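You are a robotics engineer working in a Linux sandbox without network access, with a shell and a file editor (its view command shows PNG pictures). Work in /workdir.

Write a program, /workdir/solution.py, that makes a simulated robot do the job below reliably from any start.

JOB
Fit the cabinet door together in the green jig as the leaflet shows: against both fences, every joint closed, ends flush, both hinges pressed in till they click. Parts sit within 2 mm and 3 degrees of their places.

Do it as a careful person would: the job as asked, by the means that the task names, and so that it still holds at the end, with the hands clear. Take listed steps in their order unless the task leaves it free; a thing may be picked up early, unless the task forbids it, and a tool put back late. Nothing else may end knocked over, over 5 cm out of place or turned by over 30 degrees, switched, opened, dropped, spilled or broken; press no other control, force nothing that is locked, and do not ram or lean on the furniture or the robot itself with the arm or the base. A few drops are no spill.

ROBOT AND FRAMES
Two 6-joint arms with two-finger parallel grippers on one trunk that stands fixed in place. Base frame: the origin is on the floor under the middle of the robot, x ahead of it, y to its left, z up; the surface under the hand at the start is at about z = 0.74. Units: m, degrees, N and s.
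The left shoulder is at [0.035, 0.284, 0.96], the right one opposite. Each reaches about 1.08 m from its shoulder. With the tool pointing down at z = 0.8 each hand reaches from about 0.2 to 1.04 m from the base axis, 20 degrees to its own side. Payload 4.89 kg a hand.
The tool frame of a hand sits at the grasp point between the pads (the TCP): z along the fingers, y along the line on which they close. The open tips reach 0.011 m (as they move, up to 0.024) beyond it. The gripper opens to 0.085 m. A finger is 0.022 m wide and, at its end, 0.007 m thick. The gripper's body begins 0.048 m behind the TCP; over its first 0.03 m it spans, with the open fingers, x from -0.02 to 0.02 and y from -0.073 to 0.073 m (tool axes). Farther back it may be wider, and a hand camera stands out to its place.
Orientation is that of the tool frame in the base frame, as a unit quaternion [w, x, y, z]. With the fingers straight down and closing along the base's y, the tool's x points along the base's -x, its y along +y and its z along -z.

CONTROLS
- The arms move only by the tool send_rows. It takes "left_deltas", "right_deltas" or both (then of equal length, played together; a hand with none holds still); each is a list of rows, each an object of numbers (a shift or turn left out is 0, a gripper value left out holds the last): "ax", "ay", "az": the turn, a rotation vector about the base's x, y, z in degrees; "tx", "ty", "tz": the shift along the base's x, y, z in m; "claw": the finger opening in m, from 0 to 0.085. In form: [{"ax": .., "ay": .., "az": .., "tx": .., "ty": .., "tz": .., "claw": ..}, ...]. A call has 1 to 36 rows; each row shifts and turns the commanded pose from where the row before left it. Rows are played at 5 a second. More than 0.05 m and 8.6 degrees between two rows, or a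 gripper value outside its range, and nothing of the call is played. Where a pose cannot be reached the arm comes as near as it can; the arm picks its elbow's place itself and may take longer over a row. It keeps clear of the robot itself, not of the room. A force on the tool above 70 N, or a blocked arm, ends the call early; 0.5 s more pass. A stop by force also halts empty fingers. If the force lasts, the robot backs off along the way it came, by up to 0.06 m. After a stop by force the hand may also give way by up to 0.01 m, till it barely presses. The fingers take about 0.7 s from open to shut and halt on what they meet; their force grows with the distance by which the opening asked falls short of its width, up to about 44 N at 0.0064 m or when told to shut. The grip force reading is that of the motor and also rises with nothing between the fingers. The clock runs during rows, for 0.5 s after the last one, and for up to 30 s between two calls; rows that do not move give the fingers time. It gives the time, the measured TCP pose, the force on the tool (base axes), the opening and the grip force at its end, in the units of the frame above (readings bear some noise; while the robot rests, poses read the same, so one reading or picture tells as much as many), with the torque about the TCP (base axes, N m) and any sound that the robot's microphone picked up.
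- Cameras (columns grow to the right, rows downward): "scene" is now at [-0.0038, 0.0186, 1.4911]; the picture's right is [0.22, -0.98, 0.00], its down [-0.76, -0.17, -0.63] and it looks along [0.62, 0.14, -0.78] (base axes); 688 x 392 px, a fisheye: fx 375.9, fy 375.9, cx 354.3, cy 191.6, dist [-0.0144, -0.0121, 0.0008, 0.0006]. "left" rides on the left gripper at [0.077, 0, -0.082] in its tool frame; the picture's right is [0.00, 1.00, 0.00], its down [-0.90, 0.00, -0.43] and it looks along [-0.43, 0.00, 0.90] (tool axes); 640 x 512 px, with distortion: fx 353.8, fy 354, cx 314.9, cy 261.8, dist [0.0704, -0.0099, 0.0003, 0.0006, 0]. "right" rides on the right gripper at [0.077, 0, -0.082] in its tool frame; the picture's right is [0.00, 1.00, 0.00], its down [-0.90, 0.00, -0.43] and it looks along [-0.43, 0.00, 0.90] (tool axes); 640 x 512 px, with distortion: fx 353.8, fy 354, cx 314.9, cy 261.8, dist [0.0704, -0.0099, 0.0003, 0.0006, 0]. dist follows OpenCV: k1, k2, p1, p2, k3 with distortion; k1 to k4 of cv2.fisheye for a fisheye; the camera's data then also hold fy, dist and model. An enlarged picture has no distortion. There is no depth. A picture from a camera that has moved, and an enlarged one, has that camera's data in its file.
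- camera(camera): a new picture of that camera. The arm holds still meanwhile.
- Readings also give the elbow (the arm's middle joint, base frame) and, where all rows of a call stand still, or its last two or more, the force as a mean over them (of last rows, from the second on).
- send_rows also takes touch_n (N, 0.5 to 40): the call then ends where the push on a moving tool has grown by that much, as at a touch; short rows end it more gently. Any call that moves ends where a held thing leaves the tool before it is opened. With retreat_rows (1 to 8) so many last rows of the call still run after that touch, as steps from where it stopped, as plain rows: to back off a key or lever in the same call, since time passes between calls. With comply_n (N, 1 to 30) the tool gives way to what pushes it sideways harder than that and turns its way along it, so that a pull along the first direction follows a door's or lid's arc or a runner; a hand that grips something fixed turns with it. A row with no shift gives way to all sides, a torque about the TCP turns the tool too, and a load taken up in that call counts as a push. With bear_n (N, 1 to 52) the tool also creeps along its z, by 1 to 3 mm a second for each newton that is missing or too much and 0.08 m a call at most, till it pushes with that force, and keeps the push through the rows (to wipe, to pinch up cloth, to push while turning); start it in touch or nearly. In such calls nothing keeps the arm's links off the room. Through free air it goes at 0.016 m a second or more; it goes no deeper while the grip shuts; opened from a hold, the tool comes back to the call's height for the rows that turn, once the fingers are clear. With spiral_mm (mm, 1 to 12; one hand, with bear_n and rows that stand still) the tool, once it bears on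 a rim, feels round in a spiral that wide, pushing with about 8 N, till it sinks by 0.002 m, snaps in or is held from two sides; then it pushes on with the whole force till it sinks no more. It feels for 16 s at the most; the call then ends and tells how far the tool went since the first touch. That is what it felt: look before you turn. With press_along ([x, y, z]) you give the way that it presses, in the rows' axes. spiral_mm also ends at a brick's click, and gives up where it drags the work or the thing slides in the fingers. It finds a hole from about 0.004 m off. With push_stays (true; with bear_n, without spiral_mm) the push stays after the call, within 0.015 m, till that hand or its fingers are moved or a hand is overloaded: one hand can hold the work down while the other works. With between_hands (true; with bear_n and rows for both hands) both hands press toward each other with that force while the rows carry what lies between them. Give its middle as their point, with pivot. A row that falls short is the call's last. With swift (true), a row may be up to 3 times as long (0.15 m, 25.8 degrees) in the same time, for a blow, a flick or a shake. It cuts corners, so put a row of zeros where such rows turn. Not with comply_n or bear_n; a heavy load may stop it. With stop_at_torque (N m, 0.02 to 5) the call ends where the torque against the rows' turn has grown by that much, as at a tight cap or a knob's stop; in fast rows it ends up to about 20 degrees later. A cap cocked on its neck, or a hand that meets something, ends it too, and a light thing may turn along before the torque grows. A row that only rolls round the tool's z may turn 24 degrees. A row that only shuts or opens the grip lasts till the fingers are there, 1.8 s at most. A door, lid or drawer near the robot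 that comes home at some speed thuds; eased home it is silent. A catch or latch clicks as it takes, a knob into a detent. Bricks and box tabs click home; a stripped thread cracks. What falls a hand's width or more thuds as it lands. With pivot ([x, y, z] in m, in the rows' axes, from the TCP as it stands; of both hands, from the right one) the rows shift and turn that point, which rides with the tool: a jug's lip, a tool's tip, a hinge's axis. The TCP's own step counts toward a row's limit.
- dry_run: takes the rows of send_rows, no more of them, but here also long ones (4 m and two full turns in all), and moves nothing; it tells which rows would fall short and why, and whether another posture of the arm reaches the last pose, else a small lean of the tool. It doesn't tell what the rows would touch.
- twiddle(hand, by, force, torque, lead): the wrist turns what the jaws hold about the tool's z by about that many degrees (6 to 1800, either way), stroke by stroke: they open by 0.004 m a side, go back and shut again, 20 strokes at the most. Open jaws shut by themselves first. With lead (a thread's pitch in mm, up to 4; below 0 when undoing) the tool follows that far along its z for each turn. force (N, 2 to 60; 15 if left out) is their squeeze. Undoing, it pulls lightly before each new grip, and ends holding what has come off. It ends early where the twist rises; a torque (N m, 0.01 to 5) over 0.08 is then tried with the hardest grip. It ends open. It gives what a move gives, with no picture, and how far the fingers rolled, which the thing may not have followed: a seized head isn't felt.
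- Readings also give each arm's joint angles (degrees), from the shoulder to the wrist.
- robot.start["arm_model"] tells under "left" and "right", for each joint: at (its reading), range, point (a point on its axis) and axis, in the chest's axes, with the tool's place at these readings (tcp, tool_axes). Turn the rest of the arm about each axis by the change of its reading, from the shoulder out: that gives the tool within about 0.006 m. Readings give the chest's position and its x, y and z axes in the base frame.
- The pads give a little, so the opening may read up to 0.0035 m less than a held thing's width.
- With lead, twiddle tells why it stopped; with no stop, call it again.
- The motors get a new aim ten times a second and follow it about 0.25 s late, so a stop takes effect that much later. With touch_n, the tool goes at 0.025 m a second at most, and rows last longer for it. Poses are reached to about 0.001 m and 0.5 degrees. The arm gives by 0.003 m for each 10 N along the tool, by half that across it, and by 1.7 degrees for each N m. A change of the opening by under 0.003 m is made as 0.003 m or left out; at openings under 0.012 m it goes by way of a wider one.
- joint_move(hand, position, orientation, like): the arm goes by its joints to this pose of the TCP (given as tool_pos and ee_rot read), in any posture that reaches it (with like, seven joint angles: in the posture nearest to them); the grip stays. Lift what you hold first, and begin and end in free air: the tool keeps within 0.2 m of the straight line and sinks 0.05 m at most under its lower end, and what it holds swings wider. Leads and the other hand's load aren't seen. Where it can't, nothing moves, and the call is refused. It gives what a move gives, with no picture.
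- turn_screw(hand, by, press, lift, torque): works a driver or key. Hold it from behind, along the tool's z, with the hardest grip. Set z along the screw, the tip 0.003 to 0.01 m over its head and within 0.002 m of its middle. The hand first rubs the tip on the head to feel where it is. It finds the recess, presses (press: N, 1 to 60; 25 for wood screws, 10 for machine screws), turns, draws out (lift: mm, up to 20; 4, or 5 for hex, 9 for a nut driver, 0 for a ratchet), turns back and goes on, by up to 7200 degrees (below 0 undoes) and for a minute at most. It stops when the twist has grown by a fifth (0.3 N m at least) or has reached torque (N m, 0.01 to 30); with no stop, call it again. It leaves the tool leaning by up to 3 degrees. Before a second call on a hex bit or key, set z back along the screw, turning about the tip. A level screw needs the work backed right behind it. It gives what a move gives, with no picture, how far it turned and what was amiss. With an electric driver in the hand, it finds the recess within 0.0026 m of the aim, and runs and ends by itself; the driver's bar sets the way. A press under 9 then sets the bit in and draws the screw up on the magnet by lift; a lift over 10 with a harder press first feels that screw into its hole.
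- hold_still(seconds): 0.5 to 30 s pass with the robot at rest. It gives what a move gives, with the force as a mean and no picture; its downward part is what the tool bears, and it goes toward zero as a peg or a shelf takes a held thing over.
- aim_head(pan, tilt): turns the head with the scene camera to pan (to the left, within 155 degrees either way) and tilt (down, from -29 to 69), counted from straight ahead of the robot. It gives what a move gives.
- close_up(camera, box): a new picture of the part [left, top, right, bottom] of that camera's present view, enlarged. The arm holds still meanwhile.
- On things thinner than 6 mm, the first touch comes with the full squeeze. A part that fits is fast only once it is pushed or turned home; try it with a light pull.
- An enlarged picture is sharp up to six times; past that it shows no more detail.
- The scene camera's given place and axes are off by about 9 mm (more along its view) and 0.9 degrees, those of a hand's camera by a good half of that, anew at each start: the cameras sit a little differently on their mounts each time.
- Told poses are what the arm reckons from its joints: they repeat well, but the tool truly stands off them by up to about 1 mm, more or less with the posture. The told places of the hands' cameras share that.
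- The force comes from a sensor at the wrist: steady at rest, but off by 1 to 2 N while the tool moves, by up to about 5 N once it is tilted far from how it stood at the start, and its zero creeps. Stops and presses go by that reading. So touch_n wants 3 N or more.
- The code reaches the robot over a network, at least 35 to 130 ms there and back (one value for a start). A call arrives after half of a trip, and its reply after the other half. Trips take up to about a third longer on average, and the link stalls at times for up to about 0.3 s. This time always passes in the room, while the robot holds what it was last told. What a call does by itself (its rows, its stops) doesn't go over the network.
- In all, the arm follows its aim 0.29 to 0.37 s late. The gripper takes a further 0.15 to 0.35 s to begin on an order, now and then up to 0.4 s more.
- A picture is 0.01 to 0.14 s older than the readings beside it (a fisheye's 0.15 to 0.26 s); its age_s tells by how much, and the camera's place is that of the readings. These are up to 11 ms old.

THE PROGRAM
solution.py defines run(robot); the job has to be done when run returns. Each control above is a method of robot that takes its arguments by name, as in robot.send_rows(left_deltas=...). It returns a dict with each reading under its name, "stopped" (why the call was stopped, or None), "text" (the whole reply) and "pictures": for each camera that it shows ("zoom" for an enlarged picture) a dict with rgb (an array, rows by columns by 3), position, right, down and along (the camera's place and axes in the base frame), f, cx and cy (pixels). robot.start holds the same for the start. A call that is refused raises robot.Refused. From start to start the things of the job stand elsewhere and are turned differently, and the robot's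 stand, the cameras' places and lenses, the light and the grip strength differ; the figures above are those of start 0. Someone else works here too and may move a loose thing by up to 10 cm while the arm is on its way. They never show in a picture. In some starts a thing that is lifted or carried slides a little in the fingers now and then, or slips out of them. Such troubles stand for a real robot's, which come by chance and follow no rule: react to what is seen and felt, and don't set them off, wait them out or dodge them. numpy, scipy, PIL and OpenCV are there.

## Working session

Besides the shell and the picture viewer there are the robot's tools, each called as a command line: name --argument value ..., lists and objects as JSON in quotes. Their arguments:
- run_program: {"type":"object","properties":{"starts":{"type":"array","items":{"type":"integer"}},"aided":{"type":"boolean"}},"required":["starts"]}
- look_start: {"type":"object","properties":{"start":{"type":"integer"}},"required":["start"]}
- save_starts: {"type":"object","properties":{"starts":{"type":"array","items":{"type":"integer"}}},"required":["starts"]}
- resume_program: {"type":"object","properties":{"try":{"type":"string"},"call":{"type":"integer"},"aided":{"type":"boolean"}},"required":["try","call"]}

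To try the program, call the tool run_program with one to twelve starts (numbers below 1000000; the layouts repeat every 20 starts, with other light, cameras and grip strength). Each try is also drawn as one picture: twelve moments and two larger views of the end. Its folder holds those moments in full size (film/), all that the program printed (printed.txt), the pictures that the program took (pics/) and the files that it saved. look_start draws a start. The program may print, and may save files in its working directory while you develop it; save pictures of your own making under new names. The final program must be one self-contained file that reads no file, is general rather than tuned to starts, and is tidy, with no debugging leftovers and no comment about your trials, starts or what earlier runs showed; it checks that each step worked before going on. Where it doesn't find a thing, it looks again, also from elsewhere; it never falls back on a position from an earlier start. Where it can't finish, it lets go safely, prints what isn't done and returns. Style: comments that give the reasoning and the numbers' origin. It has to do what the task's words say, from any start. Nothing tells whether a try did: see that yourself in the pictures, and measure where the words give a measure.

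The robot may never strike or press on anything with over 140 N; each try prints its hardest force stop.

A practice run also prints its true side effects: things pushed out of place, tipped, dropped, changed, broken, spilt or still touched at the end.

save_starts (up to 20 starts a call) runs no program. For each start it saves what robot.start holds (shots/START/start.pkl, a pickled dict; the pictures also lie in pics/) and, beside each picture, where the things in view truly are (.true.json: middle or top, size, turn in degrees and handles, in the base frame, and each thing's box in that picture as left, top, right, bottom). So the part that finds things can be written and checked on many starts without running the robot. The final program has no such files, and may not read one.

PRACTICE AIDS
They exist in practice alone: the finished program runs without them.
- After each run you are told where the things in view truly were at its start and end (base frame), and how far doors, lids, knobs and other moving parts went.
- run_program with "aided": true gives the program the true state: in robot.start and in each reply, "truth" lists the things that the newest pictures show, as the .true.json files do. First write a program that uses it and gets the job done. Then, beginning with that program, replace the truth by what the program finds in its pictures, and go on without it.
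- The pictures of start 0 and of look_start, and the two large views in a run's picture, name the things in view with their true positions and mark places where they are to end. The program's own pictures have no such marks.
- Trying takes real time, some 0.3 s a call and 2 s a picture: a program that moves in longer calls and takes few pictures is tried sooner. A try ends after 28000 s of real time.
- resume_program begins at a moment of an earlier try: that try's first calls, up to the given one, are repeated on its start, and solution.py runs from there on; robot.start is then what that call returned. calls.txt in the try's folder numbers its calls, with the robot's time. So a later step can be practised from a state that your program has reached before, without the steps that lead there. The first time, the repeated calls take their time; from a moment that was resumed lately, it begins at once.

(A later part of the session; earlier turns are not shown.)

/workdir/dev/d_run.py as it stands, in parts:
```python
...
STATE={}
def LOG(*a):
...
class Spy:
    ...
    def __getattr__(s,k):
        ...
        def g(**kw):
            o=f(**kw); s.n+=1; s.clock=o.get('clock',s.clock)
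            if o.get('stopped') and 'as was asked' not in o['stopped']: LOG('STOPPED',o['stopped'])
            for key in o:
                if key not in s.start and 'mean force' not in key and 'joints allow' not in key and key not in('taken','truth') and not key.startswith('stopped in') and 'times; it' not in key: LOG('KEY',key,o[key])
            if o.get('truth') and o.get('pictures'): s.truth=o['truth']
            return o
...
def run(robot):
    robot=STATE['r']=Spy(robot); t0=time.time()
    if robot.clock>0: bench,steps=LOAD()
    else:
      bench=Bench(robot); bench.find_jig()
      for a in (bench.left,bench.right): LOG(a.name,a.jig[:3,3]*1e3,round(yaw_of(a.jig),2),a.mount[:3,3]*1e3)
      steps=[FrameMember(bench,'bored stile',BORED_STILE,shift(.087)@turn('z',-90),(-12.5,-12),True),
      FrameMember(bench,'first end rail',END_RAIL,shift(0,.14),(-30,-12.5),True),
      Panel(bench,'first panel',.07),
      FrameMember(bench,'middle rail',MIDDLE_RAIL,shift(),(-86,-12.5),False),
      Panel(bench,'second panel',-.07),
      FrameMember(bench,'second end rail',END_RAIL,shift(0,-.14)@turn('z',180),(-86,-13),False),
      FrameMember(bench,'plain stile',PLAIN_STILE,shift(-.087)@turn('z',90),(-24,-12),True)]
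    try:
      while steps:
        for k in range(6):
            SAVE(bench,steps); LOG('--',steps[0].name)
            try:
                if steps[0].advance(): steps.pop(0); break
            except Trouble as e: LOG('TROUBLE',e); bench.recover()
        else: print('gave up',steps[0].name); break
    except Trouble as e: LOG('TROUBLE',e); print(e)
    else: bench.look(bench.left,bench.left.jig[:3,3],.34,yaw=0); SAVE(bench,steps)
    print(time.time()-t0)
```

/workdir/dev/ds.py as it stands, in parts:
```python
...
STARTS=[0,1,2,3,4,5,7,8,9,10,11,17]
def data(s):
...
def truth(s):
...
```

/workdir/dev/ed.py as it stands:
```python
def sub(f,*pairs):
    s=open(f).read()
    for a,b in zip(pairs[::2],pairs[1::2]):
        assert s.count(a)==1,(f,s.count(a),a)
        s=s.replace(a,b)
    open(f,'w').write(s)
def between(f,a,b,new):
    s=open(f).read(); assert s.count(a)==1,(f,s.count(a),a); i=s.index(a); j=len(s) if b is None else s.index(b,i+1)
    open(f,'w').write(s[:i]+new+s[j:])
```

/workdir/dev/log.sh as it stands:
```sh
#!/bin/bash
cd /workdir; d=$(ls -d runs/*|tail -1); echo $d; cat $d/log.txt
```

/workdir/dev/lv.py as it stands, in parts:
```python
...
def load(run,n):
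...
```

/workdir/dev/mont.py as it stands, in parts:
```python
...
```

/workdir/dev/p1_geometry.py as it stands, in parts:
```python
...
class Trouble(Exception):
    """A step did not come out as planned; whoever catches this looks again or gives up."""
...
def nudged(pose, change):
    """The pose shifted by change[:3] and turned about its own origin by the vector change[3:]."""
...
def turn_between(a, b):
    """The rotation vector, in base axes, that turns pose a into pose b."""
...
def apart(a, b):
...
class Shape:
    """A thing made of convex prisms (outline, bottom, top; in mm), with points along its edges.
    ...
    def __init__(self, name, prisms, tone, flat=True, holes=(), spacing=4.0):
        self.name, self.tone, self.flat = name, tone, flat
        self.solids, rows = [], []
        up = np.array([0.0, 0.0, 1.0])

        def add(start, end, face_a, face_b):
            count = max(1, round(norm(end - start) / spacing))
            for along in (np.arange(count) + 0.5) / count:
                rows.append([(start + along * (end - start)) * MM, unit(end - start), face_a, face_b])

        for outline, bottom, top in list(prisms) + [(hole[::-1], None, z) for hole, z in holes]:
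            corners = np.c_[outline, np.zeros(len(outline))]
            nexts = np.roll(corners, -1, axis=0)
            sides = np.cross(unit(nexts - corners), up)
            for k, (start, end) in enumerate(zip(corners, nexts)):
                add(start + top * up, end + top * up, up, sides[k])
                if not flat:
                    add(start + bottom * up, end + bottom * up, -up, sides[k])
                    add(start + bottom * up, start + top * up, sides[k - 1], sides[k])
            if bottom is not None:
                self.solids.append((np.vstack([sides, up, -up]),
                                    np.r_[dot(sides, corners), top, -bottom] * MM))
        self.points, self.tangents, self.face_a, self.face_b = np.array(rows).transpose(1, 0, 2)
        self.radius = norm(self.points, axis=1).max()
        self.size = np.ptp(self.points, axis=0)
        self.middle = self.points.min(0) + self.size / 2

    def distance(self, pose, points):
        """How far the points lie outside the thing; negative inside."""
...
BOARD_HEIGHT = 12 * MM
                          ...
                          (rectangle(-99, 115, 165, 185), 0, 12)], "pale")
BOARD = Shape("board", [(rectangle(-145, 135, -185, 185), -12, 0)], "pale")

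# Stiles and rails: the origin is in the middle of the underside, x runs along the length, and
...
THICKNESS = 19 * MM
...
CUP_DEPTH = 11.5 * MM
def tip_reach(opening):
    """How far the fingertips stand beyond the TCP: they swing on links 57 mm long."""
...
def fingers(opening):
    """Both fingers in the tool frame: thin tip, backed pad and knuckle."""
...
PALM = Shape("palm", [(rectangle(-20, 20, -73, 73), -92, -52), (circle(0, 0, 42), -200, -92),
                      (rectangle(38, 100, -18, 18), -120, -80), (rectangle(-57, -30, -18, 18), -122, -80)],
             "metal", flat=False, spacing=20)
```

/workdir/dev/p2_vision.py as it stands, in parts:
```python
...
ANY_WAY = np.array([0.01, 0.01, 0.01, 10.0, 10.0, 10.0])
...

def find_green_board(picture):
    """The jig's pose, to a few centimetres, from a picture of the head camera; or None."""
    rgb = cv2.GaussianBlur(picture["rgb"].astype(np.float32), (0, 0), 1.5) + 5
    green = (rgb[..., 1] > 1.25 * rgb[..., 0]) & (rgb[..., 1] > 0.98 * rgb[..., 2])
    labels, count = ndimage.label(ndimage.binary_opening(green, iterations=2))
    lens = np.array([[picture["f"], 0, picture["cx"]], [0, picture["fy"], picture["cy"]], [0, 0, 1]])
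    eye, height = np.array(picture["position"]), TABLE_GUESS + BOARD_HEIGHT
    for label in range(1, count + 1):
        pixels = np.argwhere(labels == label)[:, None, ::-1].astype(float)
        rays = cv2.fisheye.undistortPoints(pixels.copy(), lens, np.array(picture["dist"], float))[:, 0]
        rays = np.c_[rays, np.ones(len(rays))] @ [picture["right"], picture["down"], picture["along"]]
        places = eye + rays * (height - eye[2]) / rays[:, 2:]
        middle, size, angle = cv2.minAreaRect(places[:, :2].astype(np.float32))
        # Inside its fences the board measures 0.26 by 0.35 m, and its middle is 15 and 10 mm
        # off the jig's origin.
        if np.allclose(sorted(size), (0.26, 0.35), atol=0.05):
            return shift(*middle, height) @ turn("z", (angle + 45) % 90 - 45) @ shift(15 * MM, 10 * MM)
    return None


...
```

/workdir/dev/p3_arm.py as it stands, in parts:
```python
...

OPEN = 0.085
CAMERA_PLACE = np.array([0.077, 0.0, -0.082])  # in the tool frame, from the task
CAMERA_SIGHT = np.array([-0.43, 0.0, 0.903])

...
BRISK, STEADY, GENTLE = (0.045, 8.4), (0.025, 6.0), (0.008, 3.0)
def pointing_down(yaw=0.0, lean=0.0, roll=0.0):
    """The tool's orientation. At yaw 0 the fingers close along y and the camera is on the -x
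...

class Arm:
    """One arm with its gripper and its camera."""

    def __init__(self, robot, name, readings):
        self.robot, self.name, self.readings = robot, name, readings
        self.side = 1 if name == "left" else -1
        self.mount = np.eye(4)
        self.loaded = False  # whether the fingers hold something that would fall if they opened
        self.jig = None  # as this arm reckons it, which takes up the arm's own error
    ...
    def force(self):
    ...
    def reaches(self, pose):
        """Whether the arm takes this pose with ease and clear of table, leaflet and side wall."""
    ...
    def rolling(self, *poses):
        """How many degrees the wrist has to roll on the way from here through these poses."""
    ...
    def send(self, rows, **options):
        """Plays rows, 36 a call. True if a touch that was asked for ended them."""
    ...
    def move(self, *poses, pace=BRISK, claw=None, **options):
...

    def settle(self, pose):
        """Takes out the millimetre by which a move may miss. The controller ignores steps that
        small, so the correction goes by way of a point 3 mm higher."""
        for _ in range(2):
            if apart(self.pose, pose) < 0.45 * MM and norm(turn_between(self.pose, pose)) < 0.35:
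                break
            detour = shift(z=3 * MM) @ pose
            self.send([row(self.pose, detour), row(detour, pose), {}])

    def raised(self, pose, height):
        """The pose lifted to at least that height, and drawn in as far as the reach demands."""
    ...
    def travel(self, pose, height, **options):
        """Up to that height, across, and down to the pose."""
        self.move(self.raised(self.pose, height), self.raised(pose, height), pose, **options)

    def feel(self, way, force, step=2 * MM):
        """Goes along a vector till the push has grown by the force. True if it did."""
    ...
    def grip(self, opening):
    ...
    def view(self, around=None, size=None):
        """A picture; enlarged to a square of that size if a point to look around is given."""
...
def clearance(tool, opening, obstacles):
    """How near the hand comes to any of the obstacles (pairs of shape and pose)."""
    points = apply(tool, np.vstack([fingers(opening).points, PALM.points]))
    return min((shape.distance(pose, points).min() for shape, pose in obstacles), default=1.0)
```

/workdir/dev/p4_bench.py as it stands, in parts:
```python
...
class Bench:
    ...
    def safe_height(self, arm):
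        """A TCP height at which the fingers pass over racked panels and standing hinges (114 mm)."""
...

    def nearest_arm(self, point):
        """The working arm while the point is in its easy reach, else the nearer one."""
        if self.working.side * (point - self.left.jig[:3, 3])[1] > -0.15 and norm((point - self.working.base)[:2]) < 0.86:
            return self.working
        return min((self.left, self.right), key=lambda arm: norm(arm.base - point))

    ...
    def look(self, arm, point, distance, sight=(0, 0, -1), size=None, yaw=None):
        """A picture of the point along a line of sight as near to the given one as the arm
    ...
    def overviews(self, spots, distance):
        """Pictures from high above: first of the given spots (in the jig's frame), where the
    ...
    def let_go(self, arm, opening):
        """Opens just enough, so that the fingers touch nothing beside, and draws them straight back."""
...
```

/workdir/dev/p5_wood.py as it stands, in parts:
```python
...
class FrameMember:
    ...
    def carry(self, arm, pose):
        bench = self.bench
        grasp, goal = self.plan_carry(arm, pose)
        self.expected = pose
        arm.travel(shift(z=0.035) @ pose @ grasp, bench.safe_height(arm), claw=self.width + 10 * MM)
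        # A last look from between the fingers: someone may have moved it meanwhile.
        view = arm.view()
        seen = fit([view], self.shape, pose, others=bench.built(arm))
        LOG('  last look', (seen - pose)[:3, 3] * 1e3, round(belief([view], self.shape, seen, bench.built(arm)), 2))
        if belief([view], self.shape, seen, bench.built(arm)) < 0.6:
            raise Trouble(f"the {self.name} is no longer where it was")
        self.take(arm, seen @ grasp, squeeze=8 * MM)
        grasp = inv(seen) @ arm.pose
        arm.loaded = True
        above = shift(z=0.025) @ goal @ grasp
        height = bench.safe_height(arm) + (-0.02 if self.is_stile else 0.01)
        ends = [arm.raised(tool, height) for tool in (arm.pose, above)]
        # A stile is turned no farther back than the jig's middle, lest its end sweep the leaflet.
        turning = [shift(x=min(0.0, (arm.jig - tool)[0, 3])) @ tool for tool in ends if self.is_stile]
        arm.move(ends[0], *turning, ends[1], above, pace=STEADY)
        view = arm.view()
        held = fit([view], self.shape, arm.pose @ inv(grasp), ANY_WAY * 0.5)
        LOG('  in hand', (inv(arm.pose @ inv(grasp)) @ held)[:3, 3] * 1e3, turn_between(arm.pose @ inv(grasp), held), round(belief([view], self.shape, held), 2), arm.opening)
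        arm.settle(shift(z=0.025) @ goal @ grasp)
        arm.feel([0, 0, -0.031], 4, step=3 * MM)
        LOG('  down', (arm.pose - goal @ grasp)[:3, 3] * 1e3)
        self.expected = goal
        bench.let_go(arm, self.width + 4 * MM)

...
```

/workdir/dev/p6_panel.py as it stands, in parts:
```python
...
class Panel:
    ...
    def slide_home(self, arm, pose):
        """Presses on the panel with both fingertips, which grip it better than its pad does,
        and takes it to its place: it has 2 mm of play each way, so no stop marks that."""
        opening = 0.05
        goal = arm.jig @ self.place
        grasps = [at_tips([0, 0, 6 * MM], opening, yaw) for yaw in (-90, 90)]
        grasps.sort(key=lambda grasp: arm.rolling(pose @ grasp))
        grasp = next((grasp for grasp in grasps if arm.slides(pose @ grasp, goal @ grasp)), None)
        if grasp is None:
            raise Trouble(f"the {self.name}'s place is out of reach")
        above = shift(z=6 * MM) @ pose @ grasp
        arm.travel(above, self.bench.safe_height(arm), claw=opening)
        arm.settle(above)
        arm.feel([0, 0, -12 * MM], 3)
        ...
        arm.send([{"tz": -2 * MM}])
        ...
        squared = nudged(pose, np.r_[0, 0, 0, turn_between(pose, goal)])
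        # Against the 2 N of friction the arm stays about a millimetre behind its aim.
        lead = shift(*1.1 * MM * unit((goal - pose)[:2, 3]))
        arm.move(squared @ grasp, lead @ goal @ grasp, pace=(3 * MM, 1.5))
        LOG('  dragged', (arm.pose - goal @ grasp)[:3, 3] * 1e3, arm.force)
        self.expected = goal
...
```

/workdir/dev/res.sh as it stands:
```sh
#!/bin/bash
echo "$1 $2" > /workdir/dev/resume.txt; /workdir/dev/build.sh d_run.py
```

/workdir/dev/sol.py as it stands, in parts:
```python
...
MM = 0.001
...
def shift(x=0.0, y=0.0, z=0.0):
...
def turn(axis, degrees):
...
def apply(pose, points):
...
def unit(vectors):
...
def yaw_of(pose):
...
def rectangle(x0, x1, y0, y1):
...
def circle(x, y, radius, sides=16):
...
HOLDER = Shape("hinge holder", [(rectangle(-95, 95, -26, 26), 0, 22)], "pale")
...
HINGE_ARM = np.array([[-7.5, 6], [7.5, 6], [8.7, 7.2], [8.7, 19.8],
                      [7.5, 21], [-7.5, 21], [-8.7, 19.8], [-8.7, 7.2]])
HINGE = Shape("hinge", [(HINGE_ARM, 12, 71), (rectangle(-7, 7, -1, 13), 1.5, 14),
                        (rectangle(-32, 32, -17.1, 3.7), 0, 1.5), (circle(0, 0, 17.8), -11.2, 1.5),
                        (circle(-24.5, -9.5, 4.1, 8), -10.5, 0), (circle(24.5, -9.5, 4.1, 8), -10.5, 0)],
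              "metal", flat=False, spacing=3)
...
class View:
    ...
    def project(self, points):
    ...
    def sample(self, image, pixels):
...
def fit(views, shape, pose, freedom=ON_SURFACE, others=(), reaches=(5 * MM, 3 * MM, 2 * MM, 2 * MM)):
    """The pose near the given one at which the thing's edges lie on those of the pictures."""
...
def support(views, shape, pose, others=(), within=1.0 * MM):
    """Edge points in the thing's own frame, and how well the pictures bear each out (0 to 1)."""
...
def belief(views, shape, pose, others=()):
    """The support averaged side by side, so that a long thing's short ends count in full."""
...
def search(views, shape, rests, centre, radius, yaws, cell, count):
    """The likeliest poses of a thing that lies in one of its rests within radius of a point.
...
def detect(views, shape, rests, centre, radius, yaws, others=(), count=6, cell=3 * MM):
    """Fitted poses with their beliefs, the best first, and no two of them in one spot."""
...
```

```bash
cd /workdir/dev
python3 - <<'EOF'
from ed import *
sub('d_run.py',"and 'times; it' not in key","and 'times; it' not in key and 'stops so far' not in key")
sub('p3_arm.py','''    def settle(self, pose):
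        """Takes out the millimetre by which a move may miss. The controller ignores steps that
        small, so the correction goes by way of a point 3 mm higher."""''','''    def settle(self, pose, free=(0, 0, 1)):
        """Takes out the millimetre by which a move may miss. The controller ignores steps that
        small, so the correction goes by way of a point 3 mm off in a direction that is free."""''',
"detour = shift(z=3 * MM) @ pose","detour = shift(*3 * MM * unit(np.array(free))) @ pose")
between('p6_panel.py',"        # Against the 2 N of friction","        LOG('  dragged'","""        arm.move(squared @ grasp, goal @ grasp, pace=(3 * MM, 1.5))
        arm.settle(goal @ grasp, free=-arm.jig[:3, 0] - 0.5 * arm.jig[:3, 1])
""")
EOF
./build.sh d_run.py; cat t6.py ds.py; python3 - <<'EOF'
from lv import *
from scipy.spatial import ConvexHull
pr=[(HINGE_ARM,12,71.5),(rectangle(-32,32,-17.1,3.7),0,1.5),(circle(0,0,17.5,64),-11.5,1.5),(circle(-24.5,-9.5,4,16),-10.5,0),(circle(24.5,-9.5,4,16),-10.5,0)]
P=np.vstack([np.c_[o,np.full(len(o),z)] for o,a,b in pr for z in(a,b)])
H=ConvexHull(P)
for com in ([0,4,10],[0,7,22]):
  com=np.array(com); print(com)
  rng=np.random.default_rng(0); out={}
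  for d in unit(rng.normal(size=(400,3))):
    for s in np.geomspace(.05,.002,300):
        c=unit(d+s*rng.normal(size=(20,3))); c[0]=d; d=c[((P-com)@c.T).max(0).argmin()]
    d[0]=abs(d[0]); k=next((k for k in out if np.array(k)@d>.998),tuple(d)); out[k]=out.get(k,0)+1
  for k,n in sorted(out.items(),key=lambda x:-x[1]): print(np.array(k),n,'h',round((P@k).max(),1),'tilt',round(np.degrees(np.arccos(-k[2]))),'roll',round(np.degrees(np.arctan2(-k[0],-k[1]))))
EOF
```

```text
from ds import *
STAND=shift(z=.74+.008+.053)@turn('x',90)@shift(z=-.003)
def lying(t):
    p=turn('x',t)@shift(0,-.0015,-.03); return shift(z=.74-apply(p,HINGE.points)[:,2].min())@p
UP=shift(0,-.0015,.762)
for s in STARTS:
    D=data(s);T=truth(s);o=[]
    vs=[D['Rover0'],D['Rover1']]
    for p in search(vs,PANEL,[STAND],D['right'][1][:3,3]+[0.1,-.32,0],.15,range(0,180,4),.003,3):
        p=fit(vs,PANEL,p);m=support(vs,PANEL,p)[1].mean();c=apply(p,[0,0,.003]);tt=min(T,key=lambda t:norm(t['centre']-c))
        o.append(f"{tt['name'][0]} {norm(c-tt['centre'])*1e3:.0f} {m:.2f}")
    vs=[D['Lh0'],D['Lh1'],D['Lh2']];t=time.time();C=search(vs,HINGE,[lying(110),lying(92),UP],D['left'][1][:3,3]+[0.03,.5,0],.2,range(0,360,6),.002,8);t=time.time()-t
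    R=[]
    for p in C:
        p=fit(vs,HINGE,p,reaches=(.003,.002,.002));R.append((support(vs,HINGE,p)[1].mean(),p))
    for m,p in sorted(R,key=lambda r:-r[0])[:4]:
        c=apply(p,[0,.0015,.03]);tt=min(T,key=lambda t:norm(t['centre']-c))
        o.append(f"H {norm(c-tt['centre'])*1e3:.0f} {(yaw_of(p)-tt['yaw']+180)%360-180:.0f} {np.degrees(np.arccos(p[2,2]))-tt['tilt']:.0f} {m:.2f}")
    print(s,round(t,1),' | '.join(o))
import pickle,json,time,glob
from sol import *
from mont import mont
np.set_printoptions(precision=2,suppress=True,linewidth=170)
STARTS=[0,1,2,3,4,5,7,8,9,10,11,17]
def data(s):
    D=pickle.load(open(f'../runs/008_start{s}/data.pkl','rb'))
    return {k:(View(d['pic'],D[d['hand']][0],d['tool'],d['opening']) if isinstance(d,dict) else d) for k,d in D.items()}
def truth(s):
    T={}
    for c in ('scene','left','right'):
        for t in json.load(open(f'../shots/{s%20}/pics/000_{c}.true.json'))['things']: T[t['name'],tuple(t['centre'])]=t
    L=list(T.values())
    if s==10: L.append(dict(name='press-in hinge',centre=[.618,.696,.749],yaw=-137,tilt=110))
    return L
def draw(v,items,crop=None,scale=1):
    im=cv2.resize(v.rgb,None,fx=scale,fy=scale,interpolation=cv2.INTER_CUBIC)
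    for k,(sh,p) in enumerate(items):
        for u in (v.project(sh.edges(p,v.eye)[0])+.5)*scale-.5: cv2.circle(im,tuple(int(round(x)) for x in u),0 if scale<2 else 1,[(255,0,0),(0,255,0),(0,128,255),(255,0,255)][k%4],-1)
    if crop is not None:
        c=(v.project(crop[0])*scale).astype(int);h=int(crop[1]*scale);im=np.pad(im,((h+600,h+600),(h+600,h+600),(0,0)))[c[1]+600:c[1]+600+2*h,c[0]+600:c[0]+600+2*h]
    return im
[ 0  4 10]
[ 0.51  0.84 -0.18] 119 h 19.3 tilt 79 roll -149
[ 0.   -0.95  0.32] 114 h 17.0 tilt 109 roll 0
[ 0.    0.99 -0.15] 69 h 19.0 tilt 81 roll -180
[0.95 0.   0.32] 53 h 30.8 tilt 108 roll -90
[ 0.  0. -1.] 45 h 11.5 tilt 0 roll -147
[ 0  7 22]
[ 0.   -0.95  0.32] 116 h 17.0 tilt 109 roll 0
[ 0.58  0.82 -0.  ] 111 h 21.5 tilt 90 roll -145
[ 0.  1. -0.] 85 h 21.0 tilt 90 roll -180
[0.95 0.   0.32] 60 h 30.8 tilt 108 roll -90
[ 0.  0. -1.] 28 h 11.5 tilt 0 roll -139
```

```bash
cd /workdir/dev; python3 - <<'EOF'
from ds import *
ims=[]
for s in STARTS[:12]:
    D=data(s); v=D['Lh0']; ims.append(cv2.resize(v.rgb,(400,320)))
cv2.imwrite('/tmp/a.png',np.vstack([np.hstack(ims[i:i+4]) for i in(0,4,8)])[...,::-1])
print([ (k,D[k].eye-D['left'][1][:3,3]) for k in('Lh0','Lh1','Lh2')])
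import glob
for s in range(20):
    T=truth(s); j=[t for t in T if 'holder' in t['name'] and 'hinge' in t['name']]
    print(s,[(t['centre'],t['yaw'],t.get('tilt')) for t in T if t['name']=='press-in hinge'],j[0]['centre'][:2] if j else '')
EOF
```

```text
[('Lh0', array([-0.09,  0.49,  0.3 ])), ('Lh1', array([0.05, 0.48, 0.3 ])), ('Lh2', array([0.04, 0.39, 0.29]))]
0 [([0.733, 0.586, 0.749], 179.0, 110), ([0.813, 0.574, 0.749], -118.0, 110)] 
1 [([0.609, 0.588, 0.749], 150.0, 110), ([0.786, 0.638, 0.749], 143.0, 110)] [0.725, 0.526]
2 [([0.724, 0.66, 0.749], -89.0, 110), ([0.891, 0.642, 0.759], -73.0, 92)] 
3 [([0.575, 0.514, 0.749], -25.0, 110), ([0.687, 0.533, 0.749], -155.0, 110)] [0.62, 0.43]
4 [([0.501, 0.637, 0.759], -33.0, 92), ([0.677, 0.643, 0.749], -5.0, 110)] [0.559, 0.62]
5 [([0.73, 0.549, 0.749], -3.0, 110), ([0.847, 0.532, 0.749], 34.0, 110)] [0.728, 0.477]
6 [([0.721, 0.506, 0.749], -84.0, 110), ([0.805, 0.56, 0.749], -133.0, 110)] 
7 [([0.78, 0.638, 0.749], -150.0, 110), ([0.883, 0.569, 0.749], 45.0, 110)] 
8 [([0.679, 0.582, 0.759], 26.0, 92), ([0.895, 0.648, 0.749], 137.0, 110)] [0.788, 0.535]
9 [([0.705, 0.511, 0.749], 23.0, 109), ([0.842, 0.612, 0.749], 62.0, 110)] [0.82, 0.53]
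10 [([0.76, 0.616, 0.759], -40.0, 92), ([0.618, 0.696, 0.749], -137, 110)] [0.743, 0.585]
11 [([0.728, 0.629, 0.749], 105.0, 110), ([0.812, 0.591, 0.749], -169.0, 110)] 
12 [([0.675, 0.555, 0.749], 77.0, 110), ([0.783, 0.561, 0.749], -9.0, 110)] [0.72, 0.48]
13 [([0.72, 0.467, 0.749], 125.0, 110), ([0.867, 0.518, 0.749], 40.0, 110)] 
14 [([0.69, 0.549, 0.792], -17.0, 0), ([0.854, 0.553, 0.759], -52.0, 92)] [0.736, 0.534]
15 [([0.593, 0.516, 0.759], 7.0, 92), ([0.72, 0.555, 0.749], -73.0, 110)] [0.67, 0.48]
16 [([0.823, 0.589, 0.749], -110.0, 110), ([0.953, 0.497, 0.749], 9.0, 110)] [0.817, 0.508]
17 [([0.734, 0.6, 0.749], -148.0, 110), ([0.686, 0.484, 0.792], 4.0, 0)] [0.639, 0.48]
18 [([0.62, 0.463, 0.749], 3.0, 110), ([0.857, 0.424, 0.749], -146.0, 110)] 
19 [([0.677, 0.616, 0.759], 32.0, 92), ([0.805, 0.665, 0.749], -69.0, 110)] [0.77, 0.58]
```

View /tmp/a.png

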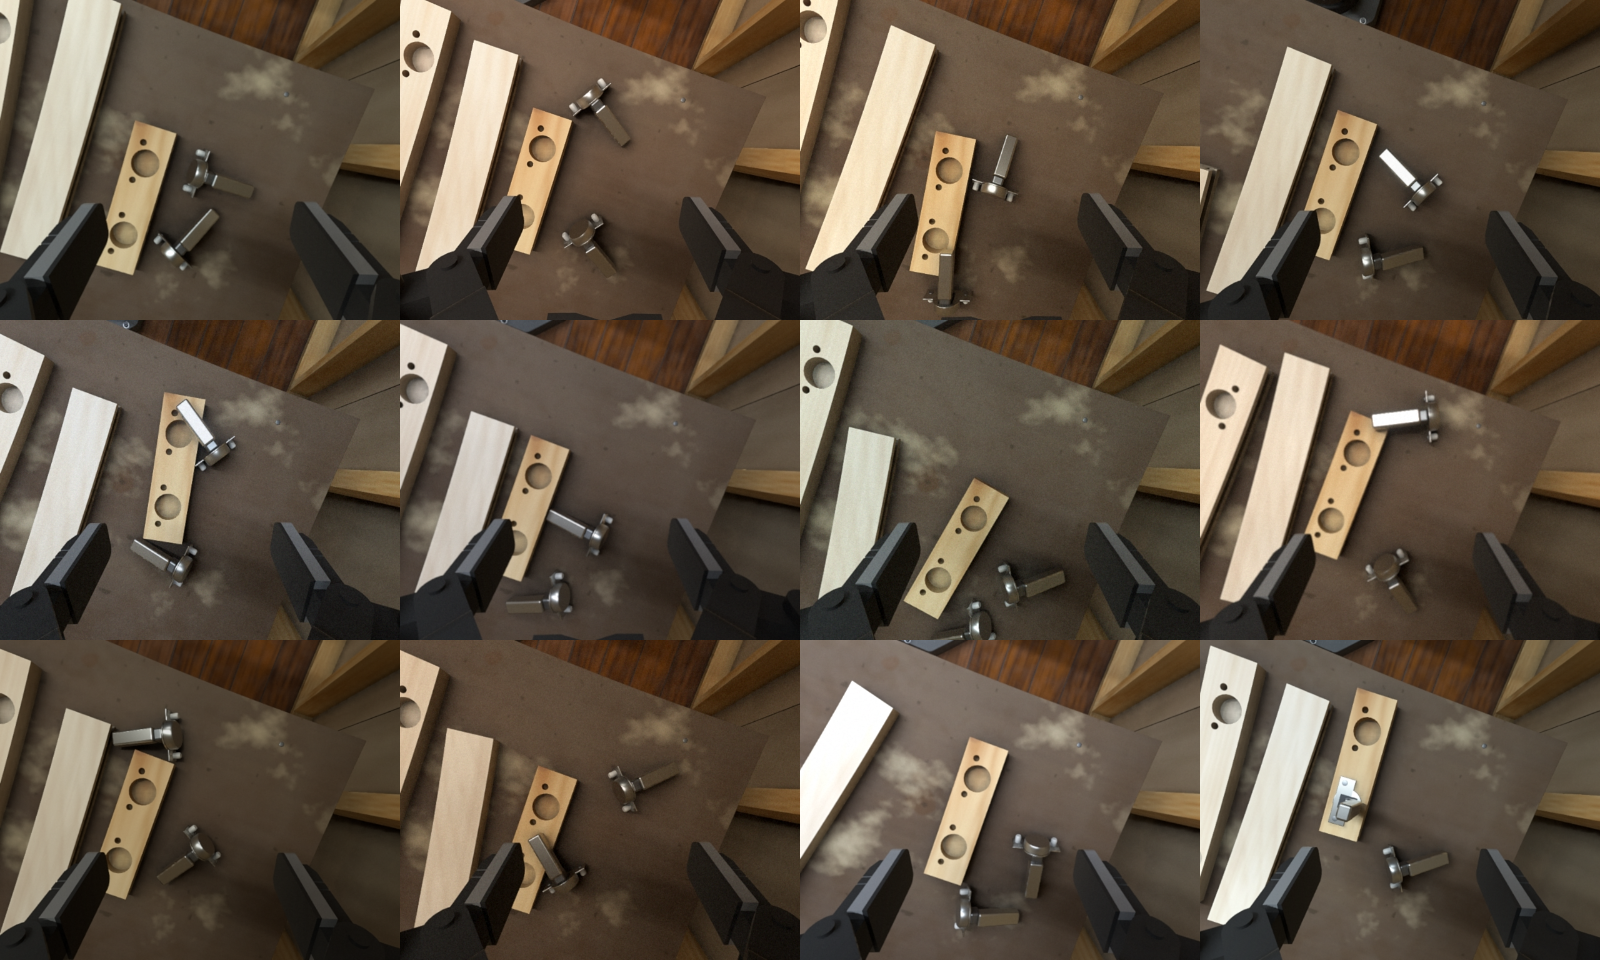

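```bash
cd /workdir/dev; cat > t7.py <<'EOF'
from ds import *
import sys
def rest(t,r=0,z=.74):
    p=turn('x',t)@turn('z',r)@shift(*-HINGE.middle); return shift(z=z-apply(p,HINGE.points)[:,2].min())@p
UP=shift(0,-.0015,.762)
for s in STARTS[int(sys.argv[1])::2]:
    D=data(s);T=[t for t in truth(s) if t['name']=='press-in hinge'];o=[]
    vs=[D['Lh0'],D['Lh1']];t=time.time(); c0=D['left'][1][:3,3]+[0.03,.48,0]
    hm,hp=detect(vs,HOLDER,[shift(z=.74)],c0,.2,range(0,180,3),count=8)[0]
    C=search(vs,HINGE,[rest(109.5),rest(92),UP],c0,.19,range(0,360,6),.002,40);t=time.time()-t
    R=[]
    for i,p in enumerate(C):
        p=fit(vs,HINGE,p,reaches=(.003,.002,.002));R.append((belief(vs,HINGE,p),support(vs,HINGE,p)[1].mean(),i,p))
    K=[]
    for b,m,i,p in sorted(R,key=lambda r:-r[0]):
        c=apply(p,[0,.0015,.03]);tt=min(T,key=lambda t:norm(t['centre']-c))
        if any(norm(c-k)<.04 for k in K) or len(K)>3: continue
        K.append(c)
        o.append(f"#{i} {norm(c-tt['centre'])*1e3:.0f} {(yaw_of(p)-tt['yaw']+180)%360-180:.0f} {np.degrees(np.arccos(p[2,2]))-tt['tilt']:.0f} b{b:.2f} s{m:.2f}")
    print(s,round(t,1),round(hm,2),' | '.join(o))
EOF
export OMP_NUM_THREADS=1; python3 t7.py 0 > /tmp/o0 & python3 t7.py 1; wait; cat /tmp/o0
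```

```text
1 2.1 0.91 #0 2 1 -0 b0.48 s0.57 | #1 59 40 -18 b0.36 s0.27 | #21 86 39 -18 b0.31 s0.24 | #27 72 33 -18 b0.30 s0.23
3 2.1 0.91 #0 1 -1 -1 b0.52 s0.58 | #1 1 0 -0 b0.48 s0.57 | #4 131 25 -110 b0.32 s0.32 | #37 62 -26 -18 b0.31 s0.25
5 2.1 0.85 #0 1 1 -0 b0.47 s0.51 | #26 1 -1 -0 b0.44 s0.48 | #35 55 146 -18 b0.35 s0.24 | #38 100 -177 -110 b0.32 s0.25
8 2.1 0.67 #1 1 0 -0 b0.47 s0.56 | #7 76 40 -18 b0.35 s0.27 | #6 146 -139 -110 b0.32 s0.35 | #19 85 152 0 b0.32 s0.26
10 2.1 0.82 #0 2 -1 0 b0.57 s0.62 | #9 84 -140 0 b0.37 s0.33 | #38 46 -141 0 b0.34 s0.33 | #8 66 -142 0 b0.33 s0.34
17 2.1 0.88 #2 1 0 -0 b0.57 s0.59 | #1 9 -0 0 b0.33 s0.34 | #10 66 -179 92 b0.30 s0.27 | #3 59 -5 0 b0.25 s0.23
0 2.1 0.86 #3 1 0 -0 b0.55 s0.56 | #0 2 1 -0 b0.51 s0.50 | #10 55 2 -18 b0.32 s0.32 | #7 50 -60 -18 b0.27 s0.27
2 2.2 0.79 #16 2 0 0 b0.53 s0.56 | #0 1 0 -0 b0.50 s0.53 | #13 83 81 -0 b0.35 s0.28 | #1 62 -83 -18 b0.33 s0.27
4 2.2 0.86 #31 2 -3 -0 b0.53 s0.48 | #0 1 1 -0 b0.49 s0.56 | #19 52 -74 -0 b0.43 s0.37 | #33 45 44 nan b0.42 s0.40
7 2.0 0.78 #0 1 1 -1 b0.49 s0.57 | #38 139 140 -110 b0.39 s0.35 | #9 3 4 -0 b0.38 s0.41 | #34 81 140 -110 b0.32 s0.30
9 2.6 0.93 #0 0 -1 -0 b0.51 s0.53 | #4 48 116 -18 b0.28 s0.27 | #3 82 10 nan b0.27 s0.31 | #15 51 117 -18 b0.26 s0.32
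11 2.4 0.94 #0 1 -0 -0 b0.56 s0.56 | #5 1 1 -0 b0.51 s0.55 | #15 81 79 -18 b0.35 s0.30 | #18 79 171 -18 b0.34 s0.32/workdir/dev/t7.py:19: RuntimeWarning: invalid value encountered in arccos
  o.append(f"#{i} {norm(c-tt['centre'])*1e3:.0f} {(yaw_of(p)-tt['yaw']+180)%360-180:.0f} {np.degrees(np.arccos(p[2,2]))-tt['tilt']:.0f} b{b:.2f} s{m:.2f}")
```

```bash
cd /workdir/dev; cat > t8.py <<'EOF'
from ds import *
def glints(view,centre,radius,cell=.002):
    rgb=cv2.GaussianBlur(view.rgb.astype(np.float32),(0,0),.8)+5
    table=np.median(rgb[view.clear>0],axis=0)
    rel=rgb/table
    blue=rel[...,2]
    top=blue-cv2.morphologyEx(blue,cv2.MORPH_OPEN,np.ones((15,15)))
    g=((rel[...,2]>1.12*rel[...,0])&(top>.35)&(blue>1.1)&(view.clear>0)).astype(np.float32)
    ticks=np.arange(-radius,radius,cell)
    plane=np.stack(np.meshgrid(centre[0]+ticks,centre[1]+ticks,[centre[2]]),-1)[:,:,0]
    return plane,view.sample(cv2.GaussianBlur(g,(0,0),1),view.project(plane))
for s in STARTS:
    D=data(s);T=[t for t in truth(s) if t['name']=='press-in hinge'];o=[]
    c0=D['left'][1][:3,3]+[0.03,.48,0.008]
    cups=[apply(shift(*t['centre'])@turn('z',t['yaw'])@turn('x',t['tilt']),[0,0,-.03]) for t in T]
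    for vs in ([D['Lh0'],D['Lh1']],):
        G=0
        for v in vs: P,g=glints(v,c0,.21); G=G+g
        G=cv2.GaussianBlur(G/len(vs),(0,0),8)*2*np.pi*16**2
        tops=np.argwhere((G==ndimage.maximum_filter(G,21))&(G>1))
        for j,i in sorted(tops,key=lambda t:-G[tuple(t)])[:5]: o.append(f"{G[j,i]:.0f}mm2 d{min(norm((P[j,i]-c)[:2]) for c in cups)*1e3:.0f}")
    print(s,' | '.join(o))
EOF
python3 t8.py
```

```text
0 348mm2 d4 | 257mm2 d5 | 43mm2 d250 | 18mm2 d168 | 7mm2 d151
1 232mm2 d7 | 153mm2 d2 | 18mm2 d195 | 15mm2 d157 | 15mm2 d106
2 385mm2 d5 | 109mm2 d14 | 52mm2 d64 | 23mm2 d239 | 19mm2 d136
3 546mm2 d37 | 260mm2 d4 | 79mm2 d242 | 18mm2 d171 | 18mm2 d239
4 508mm2 d35 | 279mm2 d39 | 113mm2 d244 | 17mm2 d188 | 16mm2 d247
5 527mm2 d33 | 305mm2 d7 | 107mm2 d276 | 32mm2 d220 | 25mm2 d303
7 271mm2 d10 | 250mm2 d8 | 103mm2 d345 | 33mm2 d386 | 11mm2 d288
8 201mm2 d11 | 154mm2 d11 | 38mm2 d247 | 28mm2 d191 | 25mm2 d289
9 332mm2 d7 | 196mm2 d9 | 38mm2 d332 | 18mm2 d267 | 18mm2 d123
10 431mm2 d47 | 243mm2 d2 | 13mm2 d230 | 10mm2 d180 | 9mm2 d182
11 236mm2 d10 | 234mm2 d6 | 24mm2 d324 | 19mm2 d258 | 8mm2 d156
17 477mm2 d7 | 254mm2 d8 | 151mm2 d215 | 135mm2 d174 | 25mm2 d263
```

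```bash
cd /workdir/dev; python3 - <<'EOF'
from ed import *
sub('p1_geometry.py',"""        self.radius = norm(self.points""","""        self.skeleton = np.vstack([self.points] + [np.c_[outline, np.full(len(outline), z)] * MM
                                                   for outline, *heights in prisms for z in heights])
        self.radius = norm(self.points""",
"""BOARD = Shape("board", [(rectangle(-145, 135, -185, 185), -12, 0)], "pale")
""","""BOARD = Shape("board on the table", [(rectangle(-145, 135, -185, 185), -12, 0),
                                     (rectangle(-900, 900, -900, 900), -99, -12)], "pale", spacing=100)
""")
sub('p3_arm.py',"np.vstack([fingers(opening).points, PALM.points])","np.vstack([fingers(opening).skeleton, PALM.skeleton])",
'''        """Up to that height, across, and down to the pose."""
        self.move(self.raised(self.pose, height), self.raised(pose, height), pose, **options)
''','''        """Up to that height, across, and down to the pose. A hand that leans far is
        straightened for the way, so that the wrist does not swing wide."""
        ends = [self.raised(self.pose, height), self.raised(pose, height)]
        straight = [self.raised(nudged(end, np.r_[0, 0, 0, lean_of(end) * unit(np.cross(end[:3, 2], DOWN))]), height)
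                    for end in ends if lean_of(end) > 42]
        self.move(ends[0], *straight, ends[1], pose, **options)
''',
'''class Arm:''','''def lean_of(tool):
    return np.degrees(np.arccos(np.clip(-tool[2, 2], -1, 1)))


class Arm:''',
"OPEN = 0.085\n","OPEN = 0.085\nDOWN = np.array([0.0, 0.0, -1.0])\n")
sub('p4_bench.py',"""    def nearest_arm(""","""    def pick_up(self, arm, pose):
        \"\"\"Notes that the thing at this pose is now in the arm's hand.\"\"\"
        arm.loaded = True
        for things in self.loose.values():
            things[:] = [thing for thing in things if apart(thing[1], pose) > 0.025]

    def nearest_arm(""")
sub('p5_wood.py',"        arm.loaded = True\n","        bench.pick_up(arm, seen)\n")
sub('p2_vision.py',"def find_green_board(",'''def glints(view, centre, radius):
    """Spots where bare metal shines, the brightest first. Metal mostly mirrors the brown table,
    but its curved parts show small highlights that are far bluer than table or wood."""
    cell = 2 * MM
    rgb = cv2.GaussianBlur(view.rgb.astype(np.float32), (0, 0), 0.8) + 5
    brown = (view.clear > 0) & (rgb[..., 0] > rgb[..., 1])
    if not brown.any():
        return []
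    red, green, blue = np.moveaxis(rgb / np.median(rgb[brown], axis=0), -1, 0)
    small = blue - cv2.morphologyEx(blue, cv2.MORPH_OPEN, np.ones((15, 15)))
    shine = (blue > 1.12 * red) & (green < 1.5 * red) & (blue > 1.1) & (small > 0.35) & (view.clear > 0)
    ticks = np.arange(-radius, radius, cell)
    plane = np.stack(np.meshgrid(centre[0] + ticks, centre[1] + ticks, [centre[2]]), -1)[:, :, 0]
    share = cv2.GaussianBlur(view.sample(shine.astype(np.float32), view.project(plane)), (0, 0), 8)
    # Highlights cover 7 to 35 % of a hinge's surroundings, and 1 % of a nail's.
    tops = np.argwhere((share == ndimage.maximum_filter(share, 31)) & (share > 0.025))
    return [plane[tuple(top)] for top in sorted(tops, key=lambda top: -share[tuple(top)])]


def find_green_board(''')
sub('d_run.py',"""(-24,-12),True)]
""","""(-24,-12),True),
      Hinge(bench,'first hinge',-.1),Hinge(bench,'second hinge',.1)]
      if os.path.exists('/workdir/dev/only.txt'): steps=[steps[int(i)] for i in open('/workdir/dev/only.txt').read().split()]
""")
EOF
cat > p7_hinge.py <<'EOF'
# ---------------------------------------------------------------------------------------------
# Hinges
# ---------------------------------------------------------------------------------------------

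class Hinge:
    """One hinge. Most lie tipped over, and no single grasp both lifts such a hinge and presses
    it in. So it is first stood on its cup on the table, and then taken anew from above."""

    # Tilt and roll of the faces of its convex hull on which it can lie, and of its lying with
    # the arm's tip propped on the holder.
    RESTS = ((109.5, 0), (92, 0), (0, 0), (90, 180), (90, 145), (90, -145), (108, 90), (108, -90))
    SPREAD = 0.036  # the fingers' opening around the 17.5 mm of its arm

    def __init__(self, bench, name, y):
        self.bench, self.name, self.arm = bench, name, bench.left
        self.place = shift(93 * MM, y, THICKNESS) @ turn("z", -90)
        self.expected = None
        self.clicked = False

    def advance(self):
        arm = self.arm
        pose = self.locate()
        LOG(self.name, TRUE(pose))
        grasp, goal = self.plan(pose)
        self.take(pose, grasp)
        if apart(goal, arm.jig @ self.place) < MM:
            self.insert(grasp)
            return True
        self.set_down(grasp, goal)
        return False

    # Finding it

    def rests(self, point):
        """The ways in which it may lie near that point, each about the hinge's middle."""
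        jig, table = self.arm.jig, self.bench.table(self.arm)
        on_jig = (np.abs(apply(inv(jig), point)[:2]) < [0.17, 0.21]).all()
        poses = [shift(0, -HINGE.middle[1], table + 22 * MM)]
        for (tilt, roll), level in itertools.product(self.RESTS, [table] + [jig[2, 3], jig[2, 3] + 0.017] * on_jig):
            pose = turn("x", tilt) @ turn("z", roll) @ shift(*-HINGE.middle)
            poses.append(shift(z=level - apply(pose, HINGE.skeleton)[:, 2].min()) @ pose)
        return poses

    def inspect(self, point, guess=None):
        """The pose of a hinge near that point, from two pictures at right angles; or None."""
        views = [self.bench.look(self.arm, point, 0.27, sight, size=0.19) for sight in ((0.5, 0.4, -1), (0.4, -0.5, -1))]
        poses = [guess] if guess is not None else search(views, HINGE, self.rests(point), point, 0.05,
                                                         range(0, 360, 6), 2 * MM, 30)
        poses = [fit(views, HINGE, pose, reaches=(3 * MM, 2 * MM)) for pose in poses]
        poses.sort(key=lambda pose: -support(views, HINGE, pose)[1].mean())
        poses = [fit(views, HINGE, pose, ANY_WAY * 0.3, reaches=(3 * MM, 2 * MM, 2 * MM, MM)) for pose in poses[:5]]
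        marks = [support(views, HINGE, pose)[1].mean() for pose in poses]
        LOG('  inspect', np.array(marks), [round(tilt_of(pose)) for pose in poses])
        return poses[int(np.argmax(marks))] if max(marks) > 0.38 else None

    def locate(self):
        bench = self.bench
        if self.expected is not None:
            pose = self.inspect(apply(self.expected, HINGE.middle), self.expected)
            self.expected = None
            if pose is not None:
                return pose
        for arm, point, view in bench.overviews([(0.03, 0.46), (0.0, 0.3)], 0.38):
            mark, holder = detect([view], HOLDER, [shift(z=bench.table(arm))], point, 0.2, range(0, 180, 3))[0]
            if mark > 0.55:
                bench.loose[HOLDER] = [(HOLDER, holder)]
            spots = glints(view, point, 0.22)[:3]
            LOG('  holder', round(mark, 2), 'glints', np.array(spots))
            for spot in spots:
                pose = self.inspect(spot)
                if pose is not None:
                    return pose
        raise Trouble(f"the {self.name} is nowhere to be seen")

    # Moving it

    @staticmethod
    def grasp(yaw, lean):
        """A grasp of its arm, in the hinge's frame. From above the pads take the arm's upper
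        half; from the side they cross it near the cup, where a lying hinge's arm is highest."""
        height, beyond = (50 * MM, 14 * MM) if abs(lean) <= 30 else (34 * MM, 7 * MM)
        return shift(0, 13.5 * MM, height) @ pointing_down(yaw, lean) @ shift(z=beyond - tip_reach(0.017))

    def workable(self, tool, obstacles):
        return (all(self.arm.reaches(shift(z=lift) @ tool) for lift in (0, 0.06))
                and min(clearance(tool, opening, obstacles) for opening in (0.017, self.SPREAD)) > 1.5 * MM)

    def plan(self, pose):
        """A grasp and a destination: the bore if possible, else a spot to stand it on, else one
        to lay it on with its arm towards the robot, from where it can be stood up."""
        bench, arm = self.bench, self.arm
        obstacles = bench.obstacles(arm, pose)
        bore = arm.jig @ self.place
        finals = [grasp for grasp in (self.grasp(90, lean) for lean in (0, 10, 20, 30))
                  if self.workable(bore @ grasp, obstacles)]
        if not finals:
            raise Trouble(f"the bore for the {self.name} is out of reach")
        if tilt_of(pose) < 20 and self.workable(pose @ finals[0], obstacles):
            return finals[0], bore
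        grasps = [self.grasp(yaw, lean) for yaw in (90, -90, 0, 180) for lean in range(-130, 131, 5)]
        grasps = [grasp for grasp in grasps if lean_of(pose @ grasp) < 66 and self.workable(pose @ grasp, obstacles)]
        spots = [arm.jig @ shift(x, 0.27, -BOARD_HEIGHT) for x in (-0.04, 0.04, -0.11)]
        standing = [spot @ shift(z=CUP_DEPTH) @ turn("z", yaw) for spot in spots for yaw in range(0, 360, 15)]
        standing = [goal for goal in standing if self.workable(goal @ finals[0], obstacles)]
        lying = [spot @ shift(0.03, 0, 17 * MM) @ turn("z", -90) @ turn("x", 109.5) for spot in spots]
        for goals in (standing, lying):
            goals = [goal for goal in goals if all(shape.distance(other, apply(goal, HINGE.points)).min() > 0.01
                                                   for shape, other in obstacles if shape is not BOARD)]

            def cost(plan):
                tools = pose @ plan[0], plan[1] @ plan[0]
                # A level closing line keeps one finger from pressing the hinge onto the table.
                return (max(map(lean_of, tools)) + 40 * max(abs(tool[2, 1]) for tool in tools)
                        + 0.02 * arm.rolling(*tools, plan[1] @ finals[0]) + 100 * apart(plan[1], spots[0]))

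            for grasp, goal in sorted(((grasp, goal) for grasp in grasps for goal in goals
                                       if lean_of(goal @ grasp) < 71), key=cost):
                if self.workable(goal @ grasp, obstacles):
                    LOG('  plan', goals is standing, round(lean_of(pose @ grasp)), round(lean_of(goal @ grasp)), round(yaw_of(goal)))
                    return grasp, goal
        raise Trouble(f"the {self.name} lies where the fingers cannot take it")

    def take(self, pose, grasp):
        bench, arm = self.bench, self.arm
        self.expected = pose
        arm.travel(shift(z=0.045) @ pose @ grasp, bench.safe_height(arm), claw=self.SPREAD)
        view = arm.view()
        LOG('  last look', round(support([view], HINGE, pose)[1].mean(), 2), round(support([view], HINGE, fit([view], HINGE, pose, reaches=(2 * MM, MM)))[1].mean(), 2))
        if arm.move(pose @ grasp, pace=GENTLE, touch_n=7):
            raise Trouble(f"something is in the way of the fingers at the {self.name}")
        arm.settle(pose @ grasp)
        arm.grip(0.0)
        LOG('  took', arm.opening, arm.force)
        if not 0.011 < arm.opening < 0.02:
            raise Trouble(f"the fingers missed the {self.name}")
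        bench.pick_up(arm, pose)
        arm.move(shift(z=0.016) @ arm.pose, pace=GENTLE)

    def set_down(self, grasp, goal):
        bench, arm = self.bench, self.arm
        arm.travel(shift(z=0.012) @ goal @ grasp, bench.safe_height(arm))
        arm.view()
        arm.feel([0, 0, -0.02], 3)
        LOG('  down', (arm.pose - goal @ grasp)[:3, 3] * 1e3)
        self.expected = goal
        arm.grip(self.SPREAD)
        bench.let_go(arm, self.SPREAD)

    def insert(self, grasp):
        bench, arm = self.bench, self.arm
        seated = arm.jig @ self.place @ grasp
        above = shift(z=CUP_DEPTH + 6 * MM) @ seated
        arm.travel(shift(z=0.01) @ above, bench.safe_height(arm) + 0.02)
        arm.move(above, pace=GENTLE)
        arm.settle(above)
        held = arm.pose @ inv(grasp)
        view = arm.view(held[:3, 3], 0.1)
        seen = fit([view], HINGE, held, reaches=(3 * MM, 2 * MM, MM, MM))
        LOG('  in hand', (seen - held)[:3, 3] * 1e3, turn_between(held, seen), round(support([view], HINGE, seen)[1].mean(), 2), TRUE(held))
        arm.feel([0, 0, -0.02], 4)
        LOG('  down', (arm.pose - seated)[:3, 3] * 1e3, arm.force)
        for _ in range(14):
            arm.send([{"tz": -0.002}, {}])
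            LOG('  push', (arm.pose - seated)[:3, 3] * 1e3, turn_between(seated, arm.pose), arm.force, arm.readings['left_ft_torque'])
            if arm.force[2] > 48:
                break
        arm.view(held[:3, 3], 0.1)
        arm.send([{"tz": arm.force[2] / 2600}, {}])
        bench.let_go(arm, self.SPREAD)
        bench.fitted.append((HINGE, self.place))


def tilt_of(pose):
    return 180 - lean_of(pose)


EOF
cat >> d_run.py <<'EOF'
def TRUE(pose,name='press-in hinge',c=(0,.0015,.03)):
    c=apply(pose,c); T=[t for t in STATE['r'].truth or [] if t['name']==name]; s=f"at {c*1e3} yaw {yaw_of(pose):.1f} tilt {tilt_of(pose):.1f}"
    if not T: return s
    t=min(T,key=lambda t:norm(c-t['centre'])); return s+f" err {(c-t['centre'])*1e3} true yaw {t['yaw']} tilt {t.get('tilt')}"
EOF
echo "0 7 8" > only.txt; ./build.sh d_run.py; python3 - <<'EOF'
from lv import *
v=load('013_start1',295); print(str(v.info['truth'])[:600])
EOF
```

```text
[{'name': 'bored stile', 'centre': [0.812, 0.1, 0.761], 'size': [0.33, 0.056, 0.019], 'yaw': -90.0, 'tilt': 0, 'foot_top_z': [0.752, 0.771]}, {'name': 'plain stile', 'centre': [0.638, 0.1, 0.761], 'size': [0.33, 0.056, 0.019], 'yaw': -90.0, 'tilt': 0, 'foot_top_z': [0.752, 0.771]}, {'name': 'end rail', 'centre': [0.725, 0.24, 0.761], 'size': [0.05, 0.136, 0.019], 'yaw': -90.0, 'tilt': 0, 'foot_top_z': [0.752, 0.771]}, {'name': 'middle rail', 'centre': [0.601, 0.318, 0.749], 'size': [0.05, 0.136, 0.019], 'yaw': -79.0, 'tilt': 0, 'foot_top_z': [0.74, 0.759]}, {'name': 'end rail', 'centre': [0.72
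```

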